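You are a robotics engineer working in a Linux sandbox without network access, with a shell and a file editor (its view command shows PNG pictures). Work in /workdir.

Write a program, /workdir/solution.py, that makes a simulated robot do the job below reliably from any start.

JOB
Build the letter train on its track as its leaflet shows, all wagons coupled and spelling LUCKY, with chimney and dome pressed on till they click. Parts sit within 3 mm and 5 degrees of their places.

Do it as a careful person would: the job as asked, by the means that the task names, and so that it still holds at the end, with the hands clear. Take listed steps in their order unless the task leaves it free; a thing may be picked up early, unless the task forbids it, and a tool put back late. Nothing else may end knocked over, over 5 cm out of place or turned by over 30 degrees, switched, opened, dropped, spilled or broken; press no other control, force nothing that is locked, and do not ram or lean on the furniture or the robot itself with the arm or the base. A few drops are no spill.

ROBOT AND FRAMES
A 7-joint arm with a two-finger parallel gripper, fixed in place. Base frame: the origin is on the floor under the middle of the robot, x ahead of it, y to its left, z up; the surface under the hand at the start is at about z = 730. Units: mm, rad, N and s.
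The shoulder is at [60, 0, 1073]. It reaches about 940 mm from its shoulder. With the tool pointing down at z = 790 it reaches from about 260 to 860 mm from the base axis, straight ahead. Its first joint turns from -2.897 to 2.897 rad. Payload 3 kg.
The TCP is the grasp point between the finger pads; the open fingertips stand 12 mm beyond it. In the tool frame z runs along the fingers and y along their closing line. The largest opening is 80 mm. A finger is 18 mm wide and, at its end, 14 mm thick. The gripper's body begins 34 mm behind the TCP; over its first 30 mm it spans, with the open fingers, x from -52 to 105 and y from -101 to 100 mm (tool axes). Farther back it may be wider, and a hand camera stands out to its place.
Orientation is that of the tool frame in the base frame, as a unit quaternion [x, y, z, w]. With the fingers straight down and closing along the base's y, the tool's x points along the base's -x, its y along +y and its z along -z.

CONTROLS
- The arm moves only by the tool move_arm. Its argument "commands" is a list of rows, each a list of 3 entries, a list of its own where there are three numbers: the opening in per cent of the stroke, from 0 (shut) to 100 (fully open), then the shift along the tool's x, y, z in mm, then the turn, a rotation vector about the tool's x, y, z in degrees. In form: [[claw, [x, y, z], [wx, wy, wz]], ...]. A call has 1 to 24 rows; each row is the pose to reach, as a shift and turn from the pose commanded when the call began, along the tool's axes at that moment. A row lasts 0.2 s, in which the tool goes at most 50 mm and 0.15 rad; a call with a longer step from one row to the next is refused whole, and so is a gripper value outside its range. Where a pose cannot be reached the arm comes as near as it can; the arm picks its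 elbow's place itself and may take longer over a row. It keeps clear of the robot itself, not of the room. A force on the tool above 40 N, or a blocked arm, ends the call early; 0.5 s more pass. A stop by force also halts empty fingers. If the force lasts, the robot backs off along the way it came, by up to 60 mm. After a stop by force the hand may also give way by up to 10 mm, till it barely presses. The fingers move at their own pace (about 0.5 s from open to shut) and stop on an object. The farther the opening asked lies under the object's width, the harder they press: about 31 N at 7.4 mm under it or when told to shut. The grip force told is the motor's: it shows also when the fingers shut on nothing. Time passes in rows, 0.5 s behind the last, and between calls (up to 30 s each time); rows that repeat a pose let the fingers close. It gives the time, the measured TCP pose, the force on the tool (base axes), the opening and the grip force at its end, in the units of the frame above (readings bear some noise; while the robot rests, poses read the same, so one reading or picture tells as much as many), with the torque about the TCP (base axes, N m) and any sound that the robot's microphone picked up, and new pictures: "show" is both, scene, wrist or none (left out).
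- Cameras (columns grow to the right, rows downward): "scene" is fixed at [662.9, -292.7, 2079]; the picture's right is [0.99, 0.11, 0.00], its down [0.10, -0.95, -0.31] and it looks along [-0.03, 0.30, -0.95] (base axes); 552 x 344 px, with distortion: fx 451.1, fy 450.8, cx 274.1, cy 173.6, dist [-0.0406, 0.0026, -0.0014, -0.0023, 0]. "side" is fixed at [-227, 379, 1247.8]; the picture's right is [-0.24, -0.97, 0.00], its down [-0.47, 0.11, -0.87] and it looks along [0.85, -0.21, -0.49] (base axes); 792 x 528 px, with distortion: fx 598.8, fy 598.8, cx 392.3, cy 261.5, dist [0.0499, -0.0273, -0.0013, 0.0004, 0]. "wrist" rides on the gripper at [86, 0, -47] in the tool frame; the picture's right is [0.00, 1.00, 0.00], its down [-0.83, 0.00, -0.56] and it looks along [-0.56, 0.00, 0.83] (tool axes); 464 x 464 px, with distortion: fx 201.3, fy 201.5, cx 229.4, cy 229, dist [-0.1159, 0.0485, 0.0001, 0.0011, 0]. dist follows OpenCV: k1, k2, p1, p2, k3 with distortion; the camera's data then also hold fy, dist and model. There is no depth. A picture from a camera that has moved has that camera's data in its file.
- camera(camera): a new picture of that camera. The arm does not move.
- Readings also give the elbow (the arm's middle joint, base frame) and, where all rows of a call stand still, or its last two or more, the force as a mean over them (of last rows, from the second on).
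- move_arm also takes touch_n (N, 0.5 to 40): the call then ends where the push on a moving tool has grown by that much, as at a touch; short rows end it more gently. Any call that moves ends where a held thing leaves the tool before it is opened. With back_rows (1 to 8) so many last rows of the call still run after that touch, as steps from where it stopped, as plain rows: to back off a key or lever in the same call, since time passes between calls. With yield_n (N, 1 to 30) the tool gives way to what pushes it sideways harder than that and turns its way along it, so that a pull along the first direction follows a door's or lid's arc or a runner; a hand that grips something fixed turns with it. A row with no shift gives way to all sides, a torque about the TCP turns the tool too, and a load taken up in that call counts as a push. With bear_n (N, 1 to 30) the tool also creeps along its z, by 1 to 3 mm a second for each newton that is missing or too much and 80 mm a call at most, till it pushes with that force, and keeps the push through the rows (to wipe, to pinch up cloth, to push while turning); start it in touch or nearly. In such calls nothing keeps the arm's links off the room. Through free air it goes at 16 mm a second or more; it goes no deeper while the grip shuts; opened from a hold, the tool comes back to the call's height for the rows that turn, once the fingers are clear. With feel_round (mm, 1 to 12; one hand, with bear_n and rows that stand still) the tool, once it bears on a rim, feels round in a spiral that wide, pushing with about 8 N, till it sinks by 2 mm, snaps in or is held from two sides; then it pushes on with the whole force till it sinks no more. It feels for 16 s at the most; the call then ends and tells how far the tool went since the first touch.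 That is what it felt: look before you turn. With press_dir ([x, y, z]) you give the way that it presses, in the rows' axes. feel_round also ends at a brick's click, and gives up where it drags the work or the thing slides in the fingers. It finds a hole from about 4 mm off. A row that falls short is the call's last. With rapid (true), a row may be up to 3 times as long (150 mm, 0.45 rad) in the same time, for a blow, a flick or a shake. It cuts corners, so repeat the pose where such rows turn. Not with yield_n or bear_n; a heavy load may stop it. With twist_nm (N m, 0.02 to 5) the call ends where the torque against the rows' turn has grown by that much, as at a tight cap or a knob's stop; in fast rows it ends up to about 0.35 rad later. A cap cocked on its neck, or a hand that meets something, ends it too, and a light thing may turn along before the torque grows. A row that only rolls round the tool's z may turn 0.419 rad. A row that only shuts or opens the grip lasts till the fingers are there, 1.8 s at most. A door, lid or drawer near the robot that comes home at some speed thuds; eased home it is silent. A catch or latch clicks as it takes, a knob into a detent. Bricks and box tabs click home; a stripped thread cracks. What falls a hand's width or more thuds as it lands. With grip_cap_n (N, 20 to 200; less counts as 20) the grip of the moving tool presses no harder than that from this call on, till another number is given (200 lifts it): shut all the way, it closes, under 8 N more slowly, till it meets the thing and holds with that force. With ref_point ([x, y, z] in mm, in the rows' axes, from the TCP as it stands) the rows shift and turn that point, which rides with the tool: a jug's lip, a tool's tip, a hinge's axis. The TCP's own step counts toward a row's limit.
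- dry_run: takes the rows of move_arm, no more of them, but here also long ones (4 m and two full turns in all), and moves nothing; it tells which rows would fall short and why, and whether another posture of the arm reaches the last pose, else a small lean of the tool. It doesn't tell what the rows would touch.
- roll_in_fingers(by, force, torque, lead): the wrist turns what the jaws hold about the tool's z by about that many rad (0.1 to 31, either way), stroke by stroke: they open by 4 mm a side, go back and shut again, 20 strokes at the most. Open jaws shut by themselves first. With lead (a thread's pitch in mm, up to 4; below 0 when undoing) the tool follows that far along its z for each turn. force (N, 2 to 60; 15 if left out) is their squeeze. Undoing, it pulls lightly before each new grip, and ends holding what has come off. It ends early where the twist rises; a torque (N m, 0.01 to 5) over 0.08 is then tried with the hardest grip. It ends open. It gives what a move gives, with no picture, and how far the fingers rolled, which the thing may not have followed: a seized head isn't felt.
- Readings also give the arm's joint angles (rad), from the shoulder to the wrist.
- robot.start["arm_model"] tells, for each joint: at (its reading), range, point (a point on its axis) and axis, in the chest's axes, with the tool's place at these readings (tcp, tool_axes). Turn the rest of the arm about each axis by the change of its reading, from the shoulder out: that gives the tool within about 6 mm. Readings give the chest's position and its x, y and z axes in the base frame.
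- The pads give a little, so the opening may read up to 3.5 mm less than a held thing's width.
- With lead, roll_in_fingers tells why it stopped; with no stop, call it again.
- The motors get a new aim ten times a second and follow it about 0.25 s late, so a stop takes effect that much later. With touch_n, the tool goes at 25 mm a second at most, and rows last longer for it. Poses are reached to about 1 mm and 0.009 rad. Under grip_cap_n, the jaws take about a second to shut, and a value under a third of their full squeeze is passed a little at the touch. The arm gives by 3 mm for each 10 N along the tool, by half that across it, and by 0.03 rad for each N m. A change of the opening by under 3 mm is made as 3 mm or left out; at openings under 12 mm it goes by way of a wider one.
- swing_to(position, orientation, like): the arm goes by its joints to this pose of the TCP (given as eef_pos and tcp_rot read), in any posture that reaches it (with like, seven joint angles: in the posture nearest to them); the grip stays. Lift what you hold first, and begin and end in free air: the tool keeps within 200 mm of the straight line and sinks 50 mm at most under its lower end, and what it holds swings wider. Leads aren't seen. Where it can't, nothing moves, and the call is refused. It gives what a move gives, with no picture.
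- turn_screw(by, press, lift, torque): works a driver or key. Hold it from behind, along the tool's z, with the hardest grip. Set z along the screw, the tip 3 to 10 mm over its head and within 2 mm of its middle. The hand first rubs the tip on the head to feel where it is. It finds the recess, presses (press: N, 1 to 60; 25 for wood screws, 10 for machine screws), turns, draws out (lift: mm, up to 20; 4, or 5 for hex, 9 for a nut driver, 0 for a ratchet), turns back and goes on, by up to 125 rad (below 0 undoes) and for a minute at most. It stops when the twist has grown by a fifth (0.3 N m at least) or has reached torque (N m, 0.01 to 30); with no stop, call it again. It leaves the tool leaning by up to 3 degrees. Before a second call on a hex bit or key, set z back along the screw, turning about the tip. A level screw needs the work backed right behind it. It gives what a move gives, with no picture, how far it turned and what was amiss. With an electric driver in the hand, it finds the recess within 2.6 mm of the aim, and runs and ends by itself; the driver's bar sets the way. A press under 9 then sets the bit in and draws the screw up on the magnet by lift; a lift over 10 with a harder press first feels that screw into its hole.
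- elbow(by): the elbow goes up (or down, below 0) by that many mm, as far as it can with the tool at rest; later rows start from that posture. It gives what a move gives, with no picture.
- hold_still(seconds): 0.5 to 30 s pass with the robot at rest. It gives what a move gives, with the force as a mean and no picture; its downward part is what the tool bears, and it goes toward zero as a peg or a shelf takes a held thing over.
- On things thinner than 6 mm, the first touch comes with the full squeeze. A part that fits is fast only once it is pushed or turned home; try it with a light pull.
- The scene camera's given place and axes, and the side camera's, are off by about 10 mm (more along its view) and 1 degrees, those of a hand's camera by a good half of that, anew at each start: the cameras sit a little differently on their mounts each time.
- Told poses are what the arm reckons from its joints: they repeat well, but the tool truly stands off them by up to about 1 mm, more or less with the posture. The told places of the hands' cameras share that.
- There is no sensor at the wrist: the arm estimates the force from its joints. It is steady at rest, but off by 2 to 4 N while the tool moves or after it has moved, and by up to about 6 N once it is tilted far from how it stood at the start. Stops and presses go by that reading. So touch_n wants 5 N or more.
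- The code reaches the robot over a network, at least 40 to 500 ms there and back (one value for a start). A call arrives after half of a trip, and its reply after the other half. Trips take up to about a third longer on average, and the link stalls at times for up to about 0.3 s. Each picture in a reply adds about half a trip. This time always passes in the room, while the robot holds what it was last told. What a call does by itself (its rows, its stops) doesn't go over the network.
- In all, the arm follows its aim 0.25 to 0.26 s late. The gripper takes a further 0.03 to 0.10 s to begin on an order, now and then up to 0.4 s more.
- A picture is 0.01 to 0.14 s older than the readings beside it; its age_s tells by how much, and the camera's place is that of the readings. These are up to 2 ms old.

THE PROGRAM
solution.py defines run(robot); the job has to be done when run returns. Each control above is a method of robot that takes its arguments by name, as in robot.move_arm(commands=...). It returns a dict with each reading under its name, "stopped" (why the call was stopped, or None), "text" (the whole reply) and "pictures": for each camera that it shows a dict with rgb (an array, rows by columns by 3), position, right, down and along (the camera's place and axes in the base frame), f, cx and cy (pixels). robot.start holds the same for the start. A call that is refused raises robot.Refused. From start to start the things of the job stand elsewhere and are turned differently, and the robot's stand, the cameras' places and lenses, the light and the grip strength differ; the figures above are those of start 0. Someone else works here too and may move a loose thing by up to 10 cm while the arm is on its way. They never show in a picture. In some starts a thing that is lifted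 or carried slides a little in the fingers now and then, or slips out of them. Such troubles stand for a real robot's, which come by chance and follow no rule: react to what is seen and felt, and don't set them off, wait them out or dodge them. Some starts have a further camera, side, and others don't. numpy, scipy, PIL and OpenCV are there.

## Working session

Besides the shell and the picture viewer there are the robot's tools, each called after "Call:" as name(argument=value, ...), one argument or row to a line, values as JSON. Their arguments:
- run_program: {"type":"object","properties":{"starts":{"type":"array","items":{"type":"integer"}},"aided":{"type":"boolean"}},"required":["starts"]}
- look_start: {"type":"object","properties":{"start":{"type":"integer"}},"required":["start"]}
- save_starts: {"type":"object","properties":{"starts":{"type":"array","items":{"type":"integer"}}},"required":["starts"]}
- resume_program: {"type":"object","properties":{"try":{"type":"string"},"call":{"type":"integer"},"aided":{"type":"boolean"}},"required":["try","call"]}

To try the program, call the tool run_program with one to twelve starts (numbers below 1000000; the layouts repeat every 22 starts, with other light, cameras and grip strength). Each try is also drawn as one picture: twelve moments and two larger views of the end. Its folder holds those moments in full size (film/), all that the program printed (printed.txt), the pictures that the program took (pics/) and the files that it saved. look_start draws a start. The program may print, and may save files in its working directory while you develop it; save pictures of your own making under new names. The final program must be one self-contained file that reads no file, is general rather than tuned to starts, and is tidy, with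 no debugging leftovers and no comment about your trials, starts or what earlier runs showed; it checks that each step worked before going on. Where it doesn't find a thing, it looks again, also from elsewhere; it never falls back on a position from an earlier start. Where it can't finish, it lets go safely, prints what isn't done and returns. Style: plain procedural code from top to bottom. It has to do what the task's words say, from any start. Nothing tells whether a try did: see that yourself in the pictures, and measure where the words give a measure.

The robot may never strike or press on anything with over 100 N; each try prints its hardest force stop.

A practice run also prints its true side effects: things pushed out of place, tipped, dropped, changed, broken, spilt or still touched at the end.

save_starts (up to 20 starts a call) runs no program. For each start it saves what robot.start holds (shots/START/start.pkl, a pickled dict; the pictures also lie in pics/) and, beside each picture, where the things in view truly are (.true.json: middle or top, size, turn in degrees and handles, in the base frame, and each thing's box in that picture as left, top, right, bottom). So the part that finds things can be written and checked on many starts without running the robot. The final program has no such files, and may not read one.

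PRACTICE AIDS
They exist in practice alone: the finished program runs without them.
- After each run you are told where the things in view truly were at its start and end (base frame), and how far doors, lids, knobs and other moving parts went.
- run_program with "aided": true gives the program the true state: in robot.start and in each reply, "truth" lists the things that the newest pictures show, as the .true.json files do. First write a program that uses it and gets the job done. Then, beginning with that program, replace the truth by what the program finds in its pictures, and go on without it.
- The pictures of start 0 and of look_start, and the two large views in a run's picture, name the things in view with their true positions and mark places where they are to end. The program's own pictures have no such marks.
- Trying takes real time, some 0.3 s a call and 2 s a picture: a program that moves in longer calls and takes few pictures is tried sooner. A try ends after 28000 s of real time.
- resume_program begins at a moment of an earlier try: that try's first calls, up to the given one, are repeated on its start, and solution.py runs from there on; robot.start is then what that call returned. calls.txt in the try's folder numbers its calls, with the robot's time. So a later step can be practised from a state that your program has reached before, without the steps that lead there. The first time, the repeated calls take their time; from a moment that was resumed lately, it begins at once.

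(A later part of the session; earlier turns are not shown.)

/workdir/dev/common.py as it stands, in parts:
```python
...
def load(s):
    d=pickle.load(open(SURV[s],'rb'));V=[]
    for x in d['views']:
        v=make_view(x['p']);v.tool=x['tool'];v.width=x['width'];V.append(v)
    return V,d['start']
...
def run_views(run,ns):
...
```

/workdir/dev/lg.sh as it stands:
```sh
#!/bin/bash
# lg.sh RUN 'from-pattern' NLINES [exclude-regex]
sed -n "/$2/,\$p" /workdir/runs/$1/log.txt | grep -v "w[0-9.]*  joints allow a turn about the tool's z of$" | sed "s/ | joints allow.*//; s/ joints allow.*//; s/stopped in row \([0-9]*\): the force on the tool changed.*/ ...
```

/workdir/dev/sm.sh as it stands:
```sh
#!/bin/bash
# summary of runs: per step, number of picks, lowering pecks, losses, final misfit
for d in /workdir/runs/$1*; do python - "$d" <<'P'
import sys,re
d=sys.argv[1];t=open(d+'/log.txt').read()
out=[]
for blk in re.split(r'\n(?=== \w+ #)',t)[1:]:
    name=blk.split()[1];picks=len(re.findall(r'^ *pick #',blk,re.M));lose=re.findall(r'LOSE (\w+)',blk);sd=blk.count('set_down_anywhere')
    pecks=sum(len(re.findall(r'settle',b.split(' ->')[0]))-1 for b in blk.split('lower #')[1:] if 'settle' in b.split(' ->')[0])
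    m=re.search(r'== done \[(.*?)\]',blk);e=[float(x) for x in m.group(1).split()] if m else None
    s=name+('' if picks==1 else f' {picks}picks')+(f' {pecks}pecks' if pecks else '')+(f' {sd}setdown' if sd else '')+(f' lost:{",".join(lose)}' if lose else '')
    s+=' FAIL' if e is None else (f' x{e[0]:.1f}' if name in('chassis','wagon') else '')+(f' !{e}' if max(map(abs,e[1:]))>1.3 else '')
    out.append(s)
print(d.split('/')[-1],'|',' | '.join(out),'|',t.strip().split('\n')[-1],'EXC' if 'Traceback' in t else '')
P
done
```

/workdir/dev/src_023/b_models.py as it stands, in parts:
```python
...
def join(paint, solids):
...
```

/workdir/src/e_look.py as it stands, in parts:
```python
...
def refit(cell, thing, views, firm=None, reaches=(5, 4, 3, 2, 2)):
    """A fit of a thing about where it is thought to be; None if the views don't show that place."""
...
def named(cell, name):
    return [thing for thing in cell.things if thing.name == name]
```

Call:
run_program(
  starts=[126,118,17,115,123,120,122,124],
  aided=true,
)

```text
start 126: the program ran to its end; ended at 1492 s after 736 calls; force stops 0; side effects: none; picture: runs/024_start126/film.png
truly, at the start (base frame, mm): display track middle [628.0, 575.0, 753.0], turned -42.0 degrees; engine chassis middle [272.0, 494.0, 752.0], turned -38.0 degrees; engine boiler middle [359.0, 623.0, 765.0], turned -45.0 degrees; engine cab middle [431.0, 552.0, 768.0], turned -45.0 degrees; cab roof middle [539.0, 430.0, 744.0], turned 148.0 degrees; train wagon middle [534.0, 299.0, 761.0], turned -157.0 degrees; red letter middle [802.0, 326.0, 738.0], turned -39.0 degrees; train wagon middle [611.0, 243.0, 761.0], turned 45.0 degrees; orange letter middle [867.0, 89.0, 761.0], turned -89.0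 degrees; train wagon middle [664.0, 190.0, 761.0], turned 45.0 degrees; yellow letter middle [895.0, 202.0, 761.0], turned -56.0 degrees; train wagon middle [717.0, 137.0, 761.0], turned 45.0 degrees; green letter middle [629.0, 354.0, 768.0], turned -45.0 degrees; train wagon middle [742.0, 19.0, 752.0], turned -99.0 degrees; purple letter middle [679.0, 304.0, 768.0], turned -45.0 degrees; engine chimney middle [435.0, 429.0, 756.0], turned 81.0 degrees
truly, at the end (base frame, mm): display track middle [603.0, 547.0, 753.0], turned -43.0 degrees; engine chassis middle [475.0, 665.0, 762.0], turned -43.0 degrees; engine boiler middle [454.0, 684.0, 794.0], turned -42.0 degrees; engine cab middle [493.0, 648.0, 797.0], turned -43.0 degrees; cab roof middle [493.0, 648.0, 830.0], turned -43.0 degrees; train wagon middle [541.0, 604.0, 762.0], turned -43.0 degrees; red letter middle [542.0, 603.0, 797.0], turned -43.0 degrees; train wagon middle [595.0, 555.0, 762.0], turned -42.0 degrees; orange letter middle [596.0, 553.0, 797.0], turned -42.0 degrees; train wagon middle [649.0, 505.0, 762.0], turned -44.0 degrees; yellow letter middle [650.0, 504.0, 797.0], turned -44.0 degrees; train wagon middle [703.0, 454.0, 762.0], turned -43.0 degrees; green letter middle [704.0, 453.0, 797.0], turned -43.0 degrees; train wagon middle [758.0, 403.0, 762.0], turned -43.0 degrees; purple letter middle [760.0, 402.0, 797.0], turned 137.0 degrees; engine chimney middle [442.0, 695.0, 829.0], turned -162.0 degrees
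The train is built.

start 118: the program ran to its end; ended at 2154 s after 1096 calls; force stops 0; side effects: none; picture: runs/024_start118/film.png
truly, at the start (base frame, mm): display track middle [427.0, 741.0, 753.0], turned -176.0 degrees; engine chassis middle [-28.0, 474.0, 761.0], turned -96.0 degrees; engine boiler middle [-71.0, 588.0, 765.0], turned -4.0 degrees; engine cab middle [30.0, 580.0, 768.0], turned -4.0 degrees; cab roof middle [120.0, 574.0, 749.0], turned -4.0 degrees; train wagon middle [272.0, 469.0, 752.0], turned -88.0 degrees; red letter middle [464.0, 563.0, 768.0], turned 1.0 degrees; train wagon middle [391.0, 471.0, 761.0], turned 91.0 degrees; orange letter middle [696.0, 439.0, 761.0], turned -151.0 degrees; train wagon middle [472.0, 495.0, 761.0], turned 79.0 degrees; yellow letter middle [534.0, 564.0, 768.0], turned 1.0 degrees; train wagon middle [566.0, 465.0, 761.0], turned 25.0 degrees; green letter middle [371.0, 639.0, 761.0], turned 12.0 degrees; train wagon middle [701.0, 522.0, 744.0], turned 132.0 degrees; purple letter middle [394.0, 562.0, 768.0], turned 1.0 degrees; engine chimney middle [136.0, 458.0, 756.0], turned 120.0 degrees
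truly, at the end (base frame, mm): display track middle [427.0, 736.0, 753.0], turned -177.0 degrees; engine chassis middle [604.0, 745.0, 762.0], turned -177.0 degrees; engine boiler middle [632.0, 746.0, 794.0], turned -177.0 degrees; engine cab middle [580.0, 744.0, 797.0], turned -177.0 degrees; cab roof middle [523.0, 816.0, 740.0], turned -87.0 degrees; train wagon middle [290.0, 729.0, 762.0], turned -177.0 degrees; red letter middle [513.0, 740.0, 797.0], turned -177.0 degrees; train wagon middle [440.0, 737.0, 762.0], turned -178.0 degrees; orange letter middle [438.0, 737.0, 797.0], turned 2.0 degrees; train wagon middle [514.0, 740.0, 762.0], turned -177.0 degrees; yellow letter middle [364.0, 733.0, 797.0], turned -177.0 degrees; train wagon middle [365.0, 733.0, 762.0], turned -176.0 degrees; green letter middle [288.0, 729.0, 797.0], turned -177.0 degrees; train wagon middle [215.0, 725.0, 762.0], turned -177.0 degrees; purple letter middle [214.0, 725.0, 797.0], turned 2.0 degrees; engine chimney middle [648.0, 747.0, 829.0], turned -27.0 degrees
Not done: roof

start 17: the program ran to its end; ended at 1787 s after 884 calls; force stops 0; side effects: none; picture: runs/024_start17/film.png
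truly, at the start (base frame, mm): display track middle [312.0, 742.0, 753.0], turned 180.0 degrees; engine chassis middle [-5.0, 492.0, 761.0], turned 61.0 degrees; engine boiler middle [-93.0, 604.0, 765.0], turned 0.0 degrees; engine cab middle [8.0, 604.0, 768.0], turned 0.0 degrees; cab roof middle [98.0, 603.0, 749.0], turned 0.0 degrees; train wagon middle [250.0, 478.0, 761.0], turned -133.0 degrees; red letter middle [435.0, 595.0, 768.0], turned 0.0 degrees; train wagon middle [360.0, 504.0, 761.0], turned 90.0 degrees; orange letter middle [663.0, 472.0, 761.0], turned -76.0 degrees; train wagon middle [435.0, 504.0, 761.0], turned 90.0 degrees; yellow letter middle [665.0, 641.0, 761.0], turned -42.0 degrees; train wagon middle [510.0, 504.0, 761.0], turned 90.0 degrees; green letter middle [295.0, 595.0, 768.0], turned 0.0 degrees; train wagon middle [577.0, 537.0, 761.0], turned 80.0 degrees; purple letter middle [365.0, 595.0, 768.0], turned 0.0 degrees; engine chimney middle [124.0, 486.0, 756.0], turned -143.0 degrees
truly, at the end (base frame, mm): display track middle [310.0, 736.0, 753.0], turned 179.0 degrees; engine chassis middle [482.0, 733.0, 762.0], turned 178.0 degrees; engine boiler middle [510.0, 732.0, 794.0], turned 178.0 degrees; engine cab middle [458.0, 734.0, 797.0], turned 178.0 degrees; cab roof middle [458.0, 734.0, 830.0], turned -2.0 degrees; train wagon middle [247.0, 738.0, 762.0], turned 179.0 degrees; red letter middle [393.0, 735.0, 797.0], turned 179.0 degrees; train wagon middle [320.0, 736.0, 762.0], turned 180.0 degrees; orange letter middle [319.0, 736.0, 797.0], turned 0.0 degrees; train wagon middle [394.0, 735.0, 762.0], turned 179.0 degrees; yellow letter middle [245.0, 738.0, 797.0], turned 179.0 degrees; train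 wagon middle [100.0, 742.0, 762.0], turned 179.0 degrees; green letter middle [171.0, 740.0, 797.0], turned 179.0 degrees; train wagon middle [173.0, 740.0, 762.0], turned 179.0 degrees; purple letter middle [99.0, 742.0, 797.0], turned -2.0 degrees; engine chimney middle [527.0, 732.0, 829.0], turned -68.0 degrees
The train is built.

start 115: the program ran to its end; ended at 1642 s after 777 calls; force stops 1, the hardest at 40 N; side effects: none; picture: runs/024_start115/film.png
truly, at the start (base frame, mm): display track middle [262.0, 735.0, 753.0], turned -1.0 degrees; engine chassis middle [-86.0, 471.0, 761.0], turned -135.0 degrees; engine boiler middle [-76.0, 574.0, 765.0], turned 6.0 degrees; engine cab middle [25.0, 585.0, 768.0], turned 6.0 degrees; cab roof middle [114.0, 595.0, 749.0], turned 6.0 degrees; train wagon middle [319.0, 484.0, 761.0], turned -70.0 degrees; red letter middle [485.0, 595.0, 768.0], turned 0.0 degrees; train wagon middle [410.0, 504.0, 761.0], turned 90.0 degrees; orange letter middle [609.0, 682.0, 761.0], turned -153.0 degrees; train wagon middle [485.0, 504.0, 761.0], turned 90.0 degrees; yellow letter middle [555.0, 595.0, 768.0], turned 0.0 degrees; train wagon middle [564.0, 462.0, 761.0], turned -125.0 degrees; green letter middle [345.0, 595.0, 768.0], turned 0.0 degrees; train wagon middle [667.0, 518.0, 761.0], turned -129.0 degrees; purple letter middle [415.0, 595.0, 768.0], turned 0.0 degrees; engine chimney middle [136.0, 437.0, 744.0], turned -40.0 degrees
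truly, at the end (base frame, mm): display track middle [261.0, 734.0, 753.0], turned -1.0 degrees; engine chassis middle [88.0, 736.0, 762.0], turned -1.0 degrees; engine boiler middle [60.0, 737.0, 794.0], turned -1.0 degrees; engine cab middle [112.0, 736.0, 797.0], turned -1.0 degrees; cab roof middle [112.0, 736.0, 830.0], turned -1.0 degrees; train wagon middle [176.0, 735.0, 762.0], turned -1.0 degrees; red letter middle [177.0, 735.0, 797.0], turned -1.0 degrees; train wagon middle [398.0, 732.0, 762.0], turned -1.0 degrees; orange letter middle [250.0, 734.0, 797.0], turned -1.0 degrees; train wagon middle [323.0, 732.0, 762.0], turned -1.0 degrees; yellow letter middle [325.0, 733.0, 797.0], turned -1.0 degrees; train wagon middle [249.0, 734.0, 762.0], turned -1.0 degrees; green letter middle [399.0, 732.0, 797.0], turned 0.0 degrees; train wagon middle [471.0, 731.0, 762.0], turned -1.0 degrees; purple letter middle [473.0, 731.0, 797.0], turned 179.0 degrees; engine chimney middle [43.0, 738.0, 829.0], turned -57.0 degrees
The train is built.

start 123: the program ran to its end; ended at 1899 s after 895 calls; force stops 0; side effects: none; picture: runs/024_start123/film.png
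truly, at the start (base frame, mm): display track middle [744.0, 358.0, 753.0], turned -43.0 degrees; engine chassis middle [383.0, 369.0, 761.0], turned 43.0 degrees; engine boiler middle [425.0, 485.0, 765.0], turned -42.0 degrees; engine cab middle [501.0, 417.0, 768.0], turned -42.0 degrees; cab roof middle [568.0, 358.0, 749.0], turned -42.0 degrees; train wagon middle [584.0, 159.0, 761.0], turned -9.0 degrees; red letter middle [799.0, 113.0, 768.0], turned -45.0 degrees; train wagon middle [681.0, 102.0, 761.0], turned 45.0 degrees; orange letter middle [898.0, 14.0, 768.0], turned -45.0 degrees; train wagon middle [734.0, 49.0, 761.0], turned 45.0 degrees; yellow letter middle [949.0, 93.0, 761.0], turned -77.0 degrees; train wagon middle [798.0, -93.0, 752.0], turned 136.0 degrees; green letter middle [700.0, 212.0, 768.0], turned -45.0 degrees; train wagon middle [932.0, -73.0, 744.0], turned 26.0 degrees; purple letter middle [762.0, 254.0, 749.0], turned -43.0 degrees; engine chimney middle [456.0, 543.0, 744.0], turned 89.0 degrees
truly, at the end (base frame, mm): display track middle [740.0, 359.0, 753.0], turned -44.0 degrees; engine chassis middle [615.0, 479.0, 762.0], turned -44.0 degrees; engine boiler middle [594.0, 499.0, 794.0], turned -44.0 degrees; engine cab middle [632.0, 463.0, 797.0], turned -44.0 degrees; cab roof middle [632.0, 463.0, 830.0], turned 136.0 degrees; train wagon middle [786.0, 316.0, 762.0], turned -43.0 degrees; red letter middle [680.0, 417.0, 797.0], turned -43.0 degrees; train wagon middle [731.0, 368.0, 762.0], turned -44.0 degrees; orange letter middle [732.0, 367.0, 797.0], turned -44.0 degrees; train wagon middle [679.0, 418.0, 762.0], turned -43.0 degrees; yellow letter middle [787.0, 315.0, 797.0], turned -43.0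 degrees; train wagon middle [840.0, 264.0, 762.0], turned -44.0 degrees; green letter middle [841.0, 263.0, 797.0], turned -44.0 degrees; train wagon middle [892.0, 213.0, 762.0], turned -44.0 degrees; purple letter middle [893.0, 213.0, 797.0], turned -44.0 degrees; engine chimney middle [583.0, 511.0, 829.0], turned 125.0 degrees
The train is built.

start 120: the program ran to its end; ended at 1331 s after 653 calls; force stops 0; side effects: none; picture: runs/024_start120/film.png
truly, at the start (base frame, mm): display track middle [652.0, 316.0, 753.0], turned -47.0 degrees; engine chassis middle [207.0, 419.0, 761.0], turned 165.0 degrees; engine boiler middle [299.0, 455.0, 765.0], turned -44.0 degrees; engine cab middle [372.0, 384.0, 768.0], turned -44.0 degrees; cab roof middle [436.0, 321.0, 749.0], turned -44.0 degrees; train wagon middle [491.0, 162.0, 751.0], turned -80.0 degrees; red letter middle [693.0, 78.0, 768.0], turned -45.0 degrees; train wagon middle [548.0, 40.0, 761.0], turned -149.0 degrees; orange letter middle [751.0, -178.0, 761.0], turned -79.0 degrees; train wagon middle [628.0, 13.0, 761.0], turned 45.0 degrees; yellow letter middle [855.0, -95.0, 738.0], turned -106.0 degrees; train wagon middle [727.0, -37.0, 761.0], turned -142.0 degrees; green letter middle [594.0, 177.0, 768.0], turned -45.0 degrees; train wagon middle [871.0, 15.0, 745.0], turned 41.0 degrees; purple letter middle [623.0, 251.0, 749.0], turned -44.0 degrees; engine chimney middle [294.0, 377.0, 756.0], turned 151.0 degrees
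truly, at the end (base frame, mm): display track middle [652.0, 316.0, 753.0], turned -47.0 degrees; engine chassis middle [533.0, 443.0, 762.0], turned -47.0 degrees; engine boiler middle [514.0, 463.0, 794.0], turned -47.0 degrees; engine cab middle [550.0, 425.0, 797.0], turned 133.0 degrees; cab roof middle [550.0, 425.0, 830.0], turned -46.0 degrees; train wagon middle [796.0, 162.0, 762.0], turned -47.0 degrees; red letter middle [595.0, 377.0, 797.0], turned -47.0 degrees; train wagon middle [695.0, 271.0, 762.0], turned -47.0 degrees; orange letter middle [645.0, 323.0, 797.0], turned -47.0 degrees; train wagon middle [644.0, 324.0, 762.0], turned -47.0 degrees; yellow letter middle [696.0, 270.0, 797.0], turned -47.0 degrees; train wagon middle [594.0, 377.0, 762.0], turned -47.0 degrees; green letter middle [747.0, 216.0, 797.0], turned -46.0 degrees; train wagon middle [746.0, 217.0, 762.0], turned -46.0 degrees; purple letter middle [798.0, 161.0, 797.0], turned -47.0 degrees; engine chimney middle [502.0, 475.0, 829.0], turned 98.0 degrees
The train is built.

start 122: the program ran to its end; ended at 1593 s after 723 calls; force stops 0; side effects: none; picture: runs/024_start122/film.png
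truly, at the start (base frame, mm): display track middle [582.0, 386.0, 753.0], turned -43.0 degrees; engine chassis middle [211.0, 332.0, 752.0], turned -55.0 degrees; engine boiler middle [289.0, 482.0, 765.0], turned -45.0 degrees; engine cab middle [361.0, 410.0, 768.0], turned -45.0 degrees; cab roof middle [509.0, 306.0, 740.0], turned 155.0 degrees; train wagon middle [439.0, 179.0, 753.0], turned 96.0 degrees; red letter middle [658.0, 113.0, 768.0], turned -45.0 degrees; train wagon middle [540.0, 102.0, 761.0], turned 45.0 degrees; orange letter middle [841.0, -3.0, 761.0], turned -143.0 degrees; train wagon middle [604.0, 12.0, 761.0], turned -172.0 degrees; yellow letter middle [807.0, 78.0, 761.0], turned 79.0 degrees; train wagon middle [796.0, -84.0, 744.0], turned -155.0 degrees; green letter middle [559.0, 212.0, 768.0], turned -45.0 degrees; train wagon middle [699.0, -57.0, 761.0], turned 45.0 degrees; purple letter middle [677.0, 202.0, 748.0], turned -53.0 degrees; engine chimney middle [270.0, 445.0, 756.0], turned 46.0 degrees
truly, at the end (base frame, mm): display track middle [583.0, 387.0, 753.0], turned -43.0 degrees; engine chassis middle [455.0, 505.0, 762.0], turned -43.0 degrees; engine boiler middle [434.0, 524.0, 794.0], turned -43.0 degrees; engine cab middle [472.0, 489.0, 797.0], turned 138.0 degrees; cab roof middle [552.0, 533.0, 740.0], turned -102.0 degrees; train wagon middle [738.0, 244.0, 762.0], turned -42.0 degrees; red letter middle [522.0, 444.0, 797.0], turned -42.0 degrees; train wagon middle [684.0, 294.0, 762.0], turned -43.0 degrees; orange letter middle [576.0, 394.0, 797.0], turned 138.0 degrees; train wagon middle [575.0, 395.0, 762.0], turned -42.0 degrees; yellow letter middle [631.0, 344.0, 797.0], turned -43.0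 degrees; train wagon middle [630.0, 344.0, 762.0], turned -43.0 degrees; green letter middle [685.0, 293.0, 797.0], turned -43.0 degrees; train wagon middle [521.0, 444.0, 762.0], turned -42.0 degrees; purple letter middle [739.0, 242.0, 797.0], turned -42.0 degrees; engine chimney middle [422.0, 536.0, 829.0], turned 161.0 degrees
Not done: roof

start 124: the program ran to its end; ended at 1325 s after 674 calls; force stops 0; side effects: none; picture: runs/024_start124/film.png
truly, at the start (base frame, mm): display track middle [618.0, 410.0, 753.0], turned -44.0 degrees; engine chassis middle [270.0, 379.0, 761.0], turned -166.0 degrees; engine boiler middle [318.0, 505.0, 765.0], turned -39.0 degrees; engine cab middle [397.0, 442.0, 768.0], turned -39.0 degrees; cab roof middle [468.0, 386.0, 749.0], turned -39.0 degrees; train wagon middle [497.0, 183.0, 761.0], turned -89.0 degrees; red letter middle [698.0, 150.0, 768.0], turned -45.0 degrees; train wagon middle [580.0, 139.0, 761.0], turned 45.0 degrees; orange letter middle [917.0, 51.0, 761.0], turned -19.0 degrees; train wagon middle [633.0, 86.0, 761.0], turned 45.0 degrees; yellow letter middle [815.0, 149.0, 761.0], turned 159.0 degrees; train wagon middle [861.0, 2.0, 745.0], turned -39.0 degrees; green letter middle [600.0, 249.0, 768.0], turned -45.0 degrees; train wagon middle [662.0, -28.0, 752.0], turned 128.0 degrees; purple letter middle [649.0, 200.0, 768.0], turned -45.0 degrees; engine chimney middle [336.0, 275.0, 739.0], turned -159.0 degrees
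truly, at the end (base frame, mm): display track middle [618.0, 410.0, 753.0], turned -44.0 degrees; engine chassis middle [493.0, 530.0, 762.0], turned -44.0 degrees; engine boiler middle [472.0, 549.0, 794.0], turned -44.0 degrees; engine cab middle [510.0, 513.0, 797.0], turned -44.0 degrees; cab roof middle [510.0, 513.0, 830.0], turned 136.0 degrees; train wagon middle [664.0, 367.0, 762.0], turned -44.0 degrees; red letter middle [558.0, 468.0, 797.0], turned -44.0 degrees; train wagon middle [557.0, 468.0, 762.0], turned -44.0 degrees; orange letter middle [611.0, 417.0, 797.0], turned 137.0 degrees; train wagon middle [610.0, 418.0, 762.0], turned -43.0 degrees; yellow letter middle [665.0, 366.0, 797.0], turned -44.0 degrees; train wagon middle [771.0, 264.0, 762.0], turned -44.0 degrees; green letter middle [718.0, 315.0, 797.0], turned -45.0 degrees; train wagon middle [717.0, 316.0, 762.0], turned -44.0 degrees; purple letter middle [772.0, 263.0, 797.0], turned 136.0 degrees; engine chimney middle [460.0, 561.0, 829.0], turned 51.0 degrees
The train is built.
```

```bash
cd /workdir && dev/sm.sh 024 && dev/lg.sh 024_start122 '^== roof #' 75 'refit\|rolled\|^true'
```

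```text
024_start115 | chassis x-0.0 | wagon x0.6 | wagon x0.8 | wagon x-1.9 | wagon x-1.1 | wagon x-0.1 | boiler | cab | roof | chimney 2picks | dome | L | U | C | K | Y 3picks | END t1642 real 1872 cpu 194 rss 361 
024_start118 | chassis x-0.3 | wagon x0.3 | wagon 2picks 1setdown x-0.2 | wagon x-0.3 | wagon 2picks x-1.4 | wagon 3picks lost:wagon x0.5 | boiler | cab | roof | chimney | dome | L | U | C 2picks lost:C | K | Y 4picks | roof lost:roof,roof,roof FAIL | END t2154 real 2415 cpu 314 rss 363 
024_start120 | chassis x-0.2 | wagon x0.3 | wagon x-0.9 | wagon x-0.7 | wagon x-1.2 | wagon x-0.7 | boiler | cab | roof | chimney | dome | L 1pecks | U | C 2picks | K | Y | END t1331 real 1600 cpu 164 rss 365 
024_start122 | chassis x0.3 | wagon x0.7 | wagon x-0.4 | wagon x0.4 | wagon x-1.5 | wagon x-0.2 | boiler | cab | roof | chimney | dome 2picks | L | U | C | K | Y 2pecks | roof 0picks lost:roof FAIL | END t1592 real 1799 cpu 193 rss 360 
024_start123 | chassis x0.1 | wagon x-0.3 | wagon x-0.8 | wagon x-0.5 | wagon x-1.4 | wagon 4picks lost:wagon,wagon x-0.8 | boiler | cab | roof | chimney | dome | L | U | C | K | Y 3picks 2pecks lost:Y | END t1898 real 2091 cpu 222 rss 370 
024_start124 | chassis x-0.1 | wagon x-0.1 | wagon 2picks 1setdown x-0.0 | wagon x-0.7 | wagon x-0.2 | wagon x0.2 | boiler 2picks 1setdown | cab | roof | chimney | dome 3pecks | L | U | C | K | Y | END t1325 real 1652 cpu 173 rss 360 
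024_start126 | chassis x0.4 | wagon x0.1 | wagon x0.0 | wagon x-0.9 | wagon x-1.1 | wagon x0.3 | boiler | cab | roof | chimney | dome | L 2picks | U | C | K | Y | END t1491 real 1696 cpu 160 rss 365 
024_start17 | chassis 2picks lost:chassis x-0.6 | wagon x0.3 | wagon x0.2 | wagon 2picks 1setdown x-0.3 | wagon 1pecks x-0.5 | wagon x0.2 | boiler | cab | roof | chimney | dome | L | U | C 2picks 1pecks | K | Y 4picks | END t1786 real 2072 cpu 220 rss 363 
== roof #286 t654 real 863
  examine roof #286
    travel True [0.6 0.2] q [ 0.59  0.47  0.    2.21  0.04  0.49 -2.58] now [-0.32  0.74  0.88  2.15 -0.89  0.71 -1.97]
   -> True [509.5 306.3 740.4] up [ 0.   -0.01  1.  ] [-0.43 -0.03  0.27] [-0.8  0.1  0. ]
  plan roof cost 2.4 y[0. 1. 0.] z[ 0.  0. -1.] at[ 0.   0.  11.3] w47.8 o57 tw0 lean 0 q[ 0.6   0.6  -0.    2.19 -0.02  0.36  1.06] places 
  pick #292
    settle 1 [ 0.18  0.11 -0.07] 0.14
    #296 t680 move_arm z749.5 F[ 0.3 -1.1  0.3] w57.1  
   -> True width 47.3 for 47.8
  in hand True [ 0.02 -0.02  0.03] [0.3 0.  0.1]
  place cab [-0. -0. 52.] up[-0.  0.  1.] lean 0 q[ 0.87  0.59 -0.    1.86 -0.01  0.69  1.61]
  lower #299
    in hand True [ 0.03 -0.16  0.1 ] [-0.2  0.1 -0.2]
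    settle 5 [0.53 0.28 0.26] 0.19
    #307 t700 move_arm z839.3 F[0.8 0.1 3.5] w47.3  
   -> True [ 0.09 -0.17  0.46] [ 0.1 -0.1 -0.2]
  #308 t701 move_arm z839.2 F[ 0.6 -1.3  2.9] w47.3  
  #309 t702 move_arm z839.3 F[-0.2  0.1  2.8] w47.3  
  drawn -1.0 -0.5
  let_go #309
  examine roof #311
    travel True [0.5 0.3] q [ 0.87  0.51  0.    1.83  0.02  0.83 -2.81] now [ 0.02  0.82  1.    1.78 -0.78  1.04 -2.34]
   -> True [472.6 489.2 830.5] up [0. 0. 1.] [-0.44  0.04 -0.01] [-0.   0.3  0.3]
== done [-0.36  0.    1.29] [   0.2   -0.1 -179.9]
== chimney #319 t718 real 924
  examine chimney #319
    travel True [0.8 0.2] q [ 1.14  0.35  0.    2.42  0.05  0.4  -2.57] now [ 0.06  0.67  0.98  2.34 -0.97  0.66 -1.88]
   -> True [269.6 445.2 755.7] up [0.43 0.89 0.14] [ 0.2  -0.27  0.55] [ -0.4   0.2 -97.7]
  plan chimney cost 7.8 y[0. 1. 0.] z[-0.97  0.   -0.26] at[ 7.8  0.  12.4] w14.8 o27 tw0 lean 6 q[ 1.13  0.48 -0.01  2.37 -0.37  0.31  1.91
  pick #325
    settle 1 [ 0.07 -0.2  -0.63] 0.39
    #329 t742 move_arm z764.2 F[-1.1  0.1 -0.1] w27.0  
   -> True width 14.2 for 14.8
  in hand True [-0.56 -0.2  -0.35] [ 0.   1.6 -0.1]
  place boiler [-18.   0.  41.] up[ 0. -0.  1.] lean 75 q[ 1.3   1.03 -0.03  1.34 -1.07  1.65 -0.7 ]
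  lower #332
    in hand True [-0.09  0.25 -0.1 ] [-0.   0.2  0.1]
    settle 5 [-0.2  -0.69  0.49] 0.44
    #341 t768 move_arm z828.7 F[-0.5  2.7  0.6] w14.2  
   -> True [ 0.17 -0.3  -0.68] [-0.2 -0.1  0.2]
  let_go #341
  examine chimney #343
   -> True [421.4 535.9 829.7] up [-0. -0.  1.] [ 0.16  0.3  -1.07] [ 0.2 -0.4  6.6]
  press_home #351
    settle 1 [ 0.3  0.3 -0.4] 0.45
    #355 t800 move_arm z856.7 F[-0.5  0.4  1.8] w0.0 TOUCH
    #356 t801 move_arm z856.5 F[-0.8 -0.5  7.1] w0.0  
    #357 t802 move_arm z856.4 F[-0.5  0.1 10. ] w0.0  
    #358 t803 move_arm z856.3 F[-1.1 -0.4 13.1] w0.0  
    #359 t804 move_arm z856.2 F[-1.8 -0.5 17.2] w0.0  
    #360 t805 move_arm z855.1 F[-0.3 -1.1 20.5] w0.0  heard: snap
  examine chimney #362
   -> True [421.7 535.8 828.5] up [-0. -0.  1.] [-0.31 -0.09 -1.2 ] [ 0.   0.1 -1.1]
== done [-0.02  0.04  1.1 ] [  -0.5   -0.5 -171.6]
== dome #370 t820 real 1032
  examine dome #370
   -> True [264.9 237.6 738.1] up [-0.17 -0.98  0.02] [-0.57 -0.4  -0.06] [ 0.3 -0.7 -0.9]
  plan dome cost 11.9 y[0. 1. 0.] z[ 0.87  0.   -0.5 ] at[-8.8  0.  12.4] w17.1 o26 tw0 lean 28 q[0.84 0.38 0.   2.6  0.08 0.67 0.03] places
  pick #377
    settle 1 [-0.11 -0.19 -0.44] 0.23
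    #381 t857 move_arm z746.5 F[-0.1  0.2  0.6] w26.1  
   -> True width 15.9 for 17.1
  in hand True [0.26 0.01 0.36] [ 0.2 -0.3 -0.3]
  place letter board [172. -73.  21.] up[-0.4  0.   0.9] lean 33 q[-0.17  1.13  0.    1.04  0.05  1.56 -3.06]
  lower #384
    in hand True [ 0.08 -0.24  0.13] [-0.1  0.1  0.2]
    settle 2 [0.11 0.18 0.08] 0.33
    #390 t876 move_arm z765.1 F[ 0.7 -0.9  3.3] w15.9  
   -> True [-0.06  0.48 -0.16] [-0.3  0.1 -0.1]
  let_go #390
  examine dome #392
   -> True [696.1 -96.4 756.7] up [-0.    0.01  1.  ] [-1.84 -0.21 -4.78] [ 17.6 -22.9 -71.1]
  plan dome cost 3.5 y[0. 1. 0.] z[ 0.  0. -1.] at[-1.   0.  14.6] w17.1 o26 tw0 lean 0 q[-0.15  0.76 -0.    1.8  -0.01  0.6  -0.22] places 
  pick #399
    settle 2 [0.02 0.05 0.36] 0.24
```

```bash
cd /workdir/dev && cat > when.py <<'E'
# when.py RUN NAME : fit of a seated part at its seat over the pictures
from common import *
run='/workdir/runs/'+sys.argv[1];name=sys.argv[2];a,b=int(sys.argv[3]),int(sys.argv[4])
S=[s for s in pickle.load(open(run+'/shots.pkl','rb')) if a<=s['call']<=b];o=[]
for s in S:
    cell,V=run_views(run,[s['n']]);t=named(cell,name)[0]
    if t.pose is None: continue
    f=refit(cell,t,V)
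    if f and f.shown>.25: o.append(f"{s['n']}#{s['call']}:e{f.edges:.2f}p{f.paint:.1f}")
print(' '.join(o))
E
python when.py 024_start122 roof 310 620; grep -n '^== \w* #' ../runs/024_start118/log.txt | cut -d' ' -f2,3 | tr '\n' ' '
```

```text
94#314:e1.00p0.8 96#318:e0.90p0.6 105#351:e0.90p0.8 106#365:e0.24p-0.9 107#367:e0.40p-1.0 108#369:e0.47p-1.0 121#421:e0.18p-1.0 122#423:e0.31p-0.4 123#425:e0.40p-1.0 124#438:e0.42p-1.0 125#440:e0.27p-0.4 126#442:e0.23p-1.0 134#473:e0.16p-0.3 135#476:e0.27p-1.0 174#616:e0.50p-1.0
chassis #73 wagon #105 wagon #137 wagon #188 wagon #217 wagon #278 boiler #362 cab #394 roof #426 chimney #458 dome #512 L #564 U #595 C #626 K #679 Y #709 roof #968 
```

```bash
cd /workdir/dev && python when.py 024_start118 roof 450 570; cd ..; dev/lg.sh 024_start118 '^== chimney #' 200 'refit\|rolled\|^true' | grep -A14 'press_home' | head -34; python dev/pv.py runs/024_start122 103 104 105 106 107 108 -o;  sed -n '350,367p' runs/024_start122/calls.txt | cut -c1-200
```

```text
129#452:e0.94p0.8 138#487:e0.97p-1.0 140#491:e0.91p-0.6 141#505:e0.87p-0.9 143#511:e0.86p0.9 149#528:e0.91p0.9 150#537:e0.84p0.8 152#542:e0.94p-0.8
  press_home #491
    settle 2 [-0.04  0.3   0.25] 0.5
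    #496 t994 move_arm z857.7 F[0.8 0.6 1.6] w0.0 TOUCH
    #498 t995 move_arm z857.3 F[ 0.2 -0.2  7.3] w0.0  
    #499 t996 move_arm z857.2 F[-0.5 -0.4  9.8] w0.0  
    #500 t997 move_arm z856.3 F[-0.1 -0.9 12.3] w0.0  heard: snap
  examine chimney #502
   -> True [406.6 734.8 828.8] up [0. 0. 1.] [-0.66  0.38 -1.19] [ 0.2 -0.3  4. ]
== done [ 0.05 -0.02  0.45] [  0.1  -0.4 135.9]
== dome #512 t1018 real 1274
  examine dome #512
    travel True [0.7 0.4] q [ 1.63  0.63  0.02  1.93  0.57  0.47 -1.47] now [ 1.05  0.74  0.58  1.96 -0.24  0.4  -0.93]
   -> True [ 17.5 634.5 739.8] up [0.03 0.02 1.  ] [ 0.7  -0.05  0.59] [   0.2   -4.4 -151.9]
  plan dome cost 6.4 y[0. 1. 0.] z[ 0.  0. -1.] at[ 6.   0.  14.6] w17.1 o26 tw0 lean 1 q[ 1.64  0.8  -0.    1.78 -0.04  0.58  0.27] places 
  pick #519
--
  press_home #542
    settle 2 [-0.18  0.25 -0.19] 0.41
    #547 t1084 move_arm z846.6 F[ 1.9 -0.8  1. ] w0.0 TOUCH
    #549 t1086 move_arm z846.6 F[-0.3  0.   7.2] w0.0  
    #550 t1087 move_arm z846.5 F[ 0.7 -0.1 10. ] w0.0  
    #551 t1087 move_arm z846.1 F[-0.3 -1.3 14.8] w0.0  
    #552 t1088 move_arm z846.0 F[ 0.  -0.4 17.1] w0.0  
    #553 t1089 move_arm z845.0 F[-2.2 -3.4 20.6] w0.0  heard: snap
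  examine dome #555
   -> True [378.1 733.7 823.8] up [-0.02 -0.01  1.  ] [-0.03  0.8  -1.46] [ 0.6  1.  -1.3]
== done [ 0.36 -0.31  0.55] [ -3.    0.1 177.6]
== L #564 t1109 real 1375
  examine L #564
   -> True [464.3 562.  768.6] up [ 0. -0.  1.] [-0.03  0.51 -0.02] [-0.1 -0.   0.1]
  plan L cost 2.9 y[ 0. -1.  0.] z[ 0.  0. -1.] at[-12.    0.   30.3] w13.7 o23 tw0 lean 0 q[ 0.96  0.83 -0.    1.62 -0.    0.7  -2.19] plac
350 791.2 s move_arm
351 791.5 s camera
352 794.5 s move_arm
353 796.1 s move_arm
354 797.9 s move_arm
355 799.8 s move_arm
356 800.8 s move_arm
357 801.8 s move_arm
358 802.8 s move_arm
359 803.8 s move_arm
360 804.8 s move_arm
361 806.3 s move_arm
362 807.5 s move_arm
363 808.9 s move_arm
364 810.7 s move_arm
365 811.0 s camera
366 815.6 s move_arm
367 815.9 s camera
```

View /tmp/v.png

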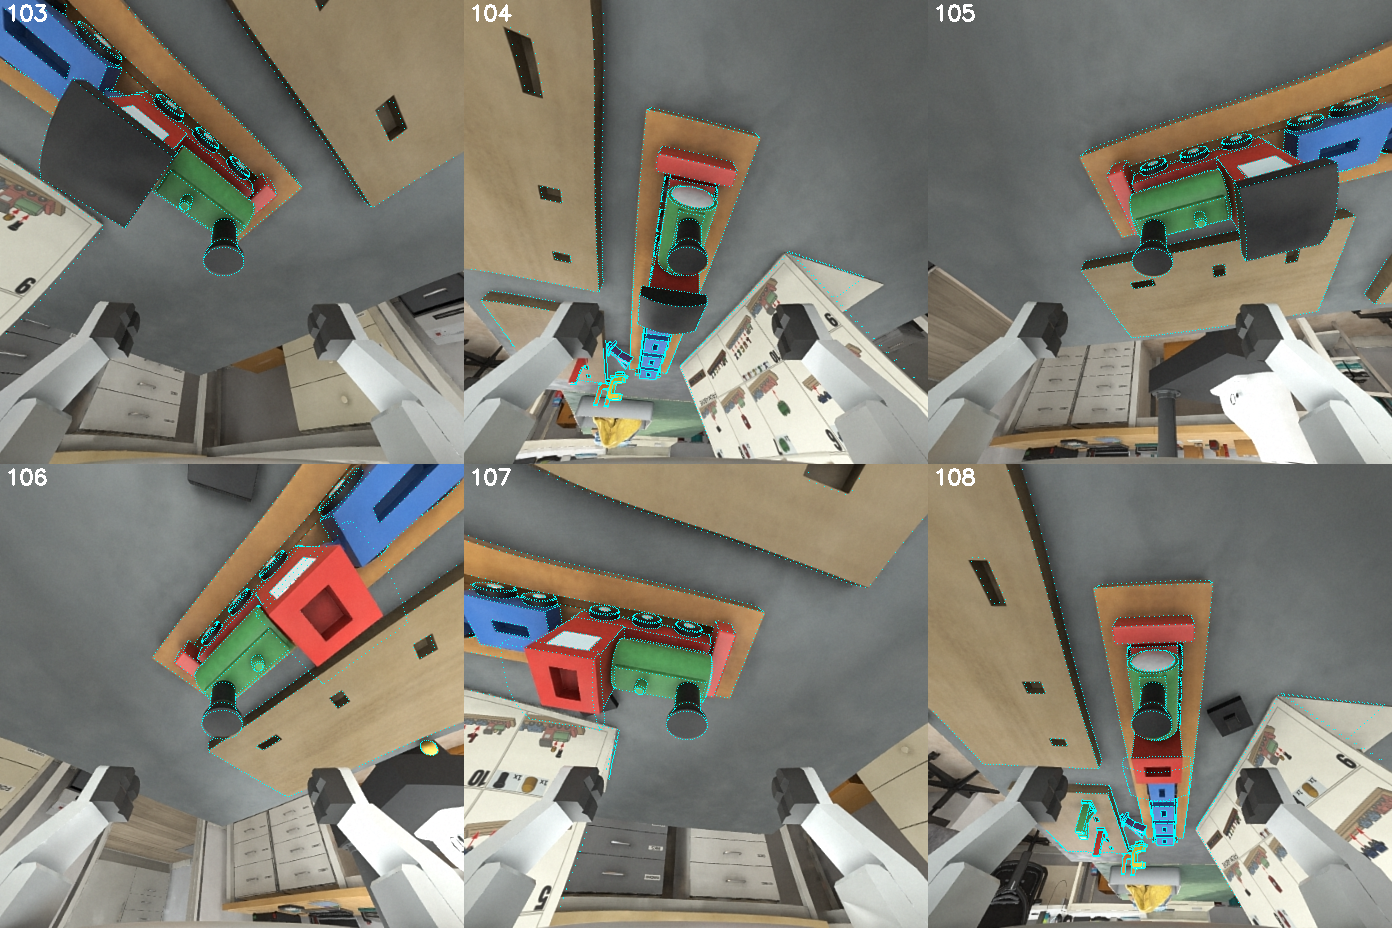

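```bash
cd /workdir/dev && python when.py 024_start118 roof 543 975; cd ..; grep -n 'heard' runs/024_start118/log.txt runs/024_start122/log.txt | sed 's/joints allow[^|]*//' | cut -c1-170; grep -n '^review\|^move_track\|^true_up\|push_track' runs/024_start118/log.txt; ls runs/024_start122/ runs/024_start122/film
```

```text
163#592:e0.76p0.9 194#694:e0.84p-0.4 212#750:e0.73p0.6 214#754:e0.70p0.7 221#782:e0.49p0.8 225#792:e0.47p0.8 228#800:e0.58p0.6 231#806:e0.57p0.5 238#829:e0.80p0.9 241#836:e0.85p0.7 244#842:e0.94p0.5 257#881:e0.24p-1.0 264#895:e0.25p-0.9
runs/024_start118/log.txt:447:    #500 t997 move_arm z856.3 F[-0.1 -0.9 12.3] w0.0  heard: snap
runs/024_start118/log.txt:491:    #553 t1089 move_arm z845.0 F[-2.2 -3.4 20.6] w0.0  heard: snap
runs/024_start122/log.txt:358:    #360 t805 move_arm z855.1 F[-0.3 -1.1 20.5] w0.0  heard: snap
runs/024_start122/log.txt:421:    #433 t957 move_arm z845.4 F[-1.6 -4.  17.3] w0.0  heard: snap
21:move_track #33
23:  push_track #33
33:  push_track #55
668:review #738
697:true_up #765
699:move_track #765
701:  push_track #765
713:review #787
742:true_up #815
753:review #824
782:true_up #851
793:review #863
826:true_up #910
837:review #920
935:review #1065
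runs/024_start122/:
calls.txt
cell.pkl
film
film.png
log.txt
pics
printed.txt
shots.pkl
solution.py

runs/024_start122/film:
00_0s.png
01_49s.png
02_175s.png
03_267s.png
04_393s.png
05_582s.png
06_800s.png
07_963s.png
08_1101s.png
09_1249s.png
10_1526s.png
11_1593s.png
```

```bash
cd /workdir; sed -n '699,830p' runs/024_start118/log.txt | grep -v 'refit' | sed "s/ | joints allow.*//; s/ joints allow.*//" | cut -c1-210 | head -90
```

```text
move_track #765
  shift [-239.25   -0.     -0.  ]
  push_track #765
    settle 1 [ 0.23  0.23 -0.36] 0.24
    #769 t1525 move_arm z750.8 F[-1.2 -1.1  2.9] w56.0  
    #770 t1528 move_arm z752.5 F[-7.4 -0.6  0.5] w56.0  
    #771 t1533 move_arm z751.8 F[-7.  -0.1  1.8] w56.0  
    #772 t1538 move_arm z751.9 F[-8.4 -1.7  0.4] w56.0  
    #773 t1544 move_arm z751.5 F[-6.8 -1.2  0.4] w56.0  
    #774 t1546 move_arm z751.4 F[-8.6 -1.9  1.7] w56.0  
    find_track #776
     -> True
    track moved [-1.04 -0.42 -0.38] [-0.  -0.   0.1] at [-1.33  0.29 -0.09] [   0.    -0.1 -179.8]
   -> True
review #787
  find_track #787
   -> True
  track moved [ 0.01 -0.09 -0.07] [ 0. -0.  0.] at [-1.34  0.38 -0.16] [  -0.    -0.1 -179.8]
  rolled chassis by 3.6 to 3.1 1.8s
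  rolled wagon by 2.4 to 1.9 0.7s
  rolled wagon by 1.2 to 0.5 0.8s
  rolled wagon by 1.8 to 1.4 0.7s
  rolled wagon by 1.2 to 1.8 0.8s
  rolled wagon by 2.4 to 3.2 0.7s
 -> True
REVIEW chassis [ 3.1  0.8 -0.1] | wagon [1.5 0.7 0.5] | wagon [0.4 1.5 0.4] | wagon [1.  1.1 0.2] | wagon [1.9 0.8 0.3] | wagon [ 2.9  0.1 -0. ] | boiler [0.4 0.5 1.3] | cab [0.3 0.5 0.9] | roof [ 0.1 -0.5  0.4
true track est [-0.2  1.5] | 2.6(3.1) | 1.1(1.0) | 0.0(0.4) | 3.3(2.9) | 2.2(1.9) | 0.9(1.5)
true_up #815
  plan C cost 2.7 y[0. 1. 0.] z[-0.26  0.   -0.97] at[-0.7  0.  49.5] w13.7 o23 tw0 lean 15 q[ 1.23  1.05 -0.01  1.09 -0.3   0.92 -1.79] places 1 0.5s
  pick #815
    settle 2 [-0.15 -0.21  0.61] 0.4
    #820 t1632 move_arm z825.6 F[0.5 0.1 0.8] w22.7  
   -> True width 13.7 for 13.7
  #822 t1634 move_arm z826.1 F[-0.3  0.   0.3] w13.7  
  drawn 1.2 0.7
  let_go #822
 -> True
review #824
  find_track #824
   -> True
  track moved [ 0.02  0.09 -0.13] [ 0.  0. -0.] at [-1.36  0.29 -0.29] [   0.    -0.1 -179.8]
  rolled chassis by 0.0 to 3.1 2.0s
  rolled wagon by 0.0 to 1.5 0.8s
  rolled wagon by 0.0 to 0.4 0.8s
  rolled wagon by 0.0 to 0.5 0.7s
  rolled wagon by -0.6 to 1.3 0.7s
  rolled wagon by -2.4 to 0.5 0.7s
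 -> True
REVIEW chassis [ 2.9  0.9 -0.1] | wagon [1.5 0.5 0.7] | wagon [0.4 1.2 0.6] | wagon [0.4 0.9 0.2] | wagon [1.3 0.6 0.5] | wagon [1.  0.1 0.1] | boiler [1.4 0.9 1.6] | cab [0.3 0.5 0.9] | roof [ 0.1 -0.8  0.3] |
true track est [-0.1  1.6] | 2.6(2.9) | 0.1(0.4) | 0.0(0.4) | 1.3(1.0) | 1.2(1.3) | 0.9(1.5)
true_up #851
  plan L cost 8.6 y[1. 0. 0.] z[ 0.   -0.5  -0.87] at[-10.9   7.8  54.9] w11.6 o21 tw0 lean 30 q[ 0.96  1.26  0.02  0.8   0.48  0.72 -0.99] places 1 0.2s
  pick #851
    settle 5 [-0.05 -0.38 -0.06] 0.26
    #859 t1703 move_arm z831.6 F[-0.3  0.2  1.2] w20.8  
   -> True width 11.2 for 11.6
  #861 t1705 move_arm z831.8 F[ 0.2 -0.6  0.9] w11.2  
  drawn 1.9 0.5
  let_go #861
 -> True
review #863
  find_track #863
   -> True
  track moved [-0.03 -0.02  0.16] [ 0. -0.  0.] at [-1.33  0.31 -0.13] [  -0.    -0.1 -179.8]
  travel True [0.8 0.2] q [ 1.08  0.94 -0.02  1.09 -0.58  0.78  1.16] now [ 1.51  1.08 -0.73  1.11  0.24  0.73  0.81]
  rolled chassis by -2.4 to 0.5 1.7s
  rolled wagon by 0.6 to 0.8 0.7s
  rolled wagon by 1.2 to 1.6 0.7s
  rolled wagon by 1.8 to 2.2 0.7s
  rolled wagon by 0.0 to 1.3 0.7s
  rolled wagon by 0.0 to 1.0 0.6s
 -> True
REVIEW chassis [ 0.5  0.7 -0.1] | wagon [0.7 0.6 0.7] | wagon [1.2 1.2 0.4] | wagon [2. 1. 0.] | wagon [1.4 0.5 0.1] | wagon [ 1.1  0.3 -0.1] | boiler [-0.1  0.2  0.9] | cab [-0.5 -0.3  0.6] | roof [0.8 0.2 0.5
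true track est [-0.2  1.5] | -0.5(0.5) | 2.1(2.0) | 1.0(1.2) | 1.3(1.1) | 1.2(1.4) | -0.1(0.7)
true_up #910
  plan C cost 2.7 y[0. 1. 0.] z[-0.26  0.   -0.97] at[-0.7  0.  49.5] w13.7 o23 tw0 lean 15 q[ 1.23  1.05 -0.01  1.09 -0.3   0.92 -1.79] places 1 0.4s
  pick #910
    settle 2 [-0.58 -0.17  0.35] 0.2
```

View /workdir/runs/024_start122/film/06_800s.png

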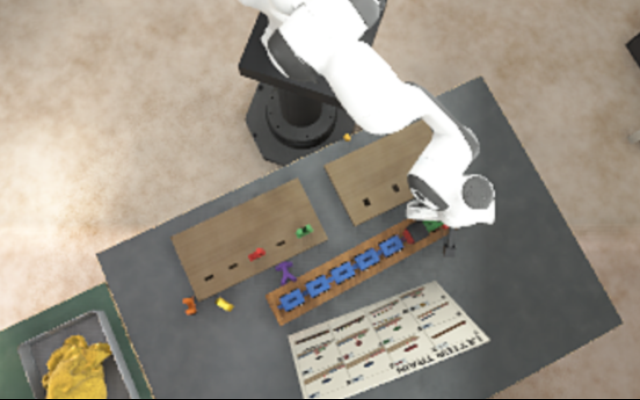

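```bash
cd /workdir; python - <<'E'
import pickle
for s in pickle.load(open('runs/024_start118/shots.pkl','rb')):
    if 845<s['call']<885: print(s['n'],s['call'],s['tool'][:3,3].round(),s['tool'][:3,2].round(2))
E
python dev/pv.py runs/024_start118 249 250 251 252 253 -o; python - <<'E'
import cv2
v=cv2.imread('/tmp/v.png');a=cv2.imread('/workdir/runs/024_start122/film/06_800s.png')[190:306,380:496]
v[464:,928:]=cv2.resize(a,(464,464),interpolation=cv2.INTER_CUBIC);cv2.imwrite('/tmp/v.png',v)
E
```

```text
246 846 [320. 724. 883.] [ 0.04  0.01 -1.  ]
247 848 [213. 710. 884.] [ 0.03  0.02 -1.  ]
248 850 [262. 712. 883.] [-0.03  0.02 -1.  ]
249 853 [522. 722. 852.] [-0.03  0.5  -0.86]
250 866 [586. 642. 884.] [ 0.15  0.26 -0.96]
251 868 [594. 695. 963.] [ 0.4   0.39 -0.83]
252 870 [198. 691. 854.] [ 0.01  0.04 -1.  ]
253 872 [204. 717. 880.] [-0.03 -0.05 -1.  ]
254 875 [582. 702. 901.] [ 0.27  0.47 -0.84]
255 877 [502. 717. 942.] [ 0.53  0.14 -0.84]
256 879 [454. 725. 909.] [ 0.22  0.22 -0.95]
257 881 [493. 692. 873.] [-0.15  0.25 -0.96]
258 883 [367. 712. 884.] [-0.02  0.02 -1.  ]
```

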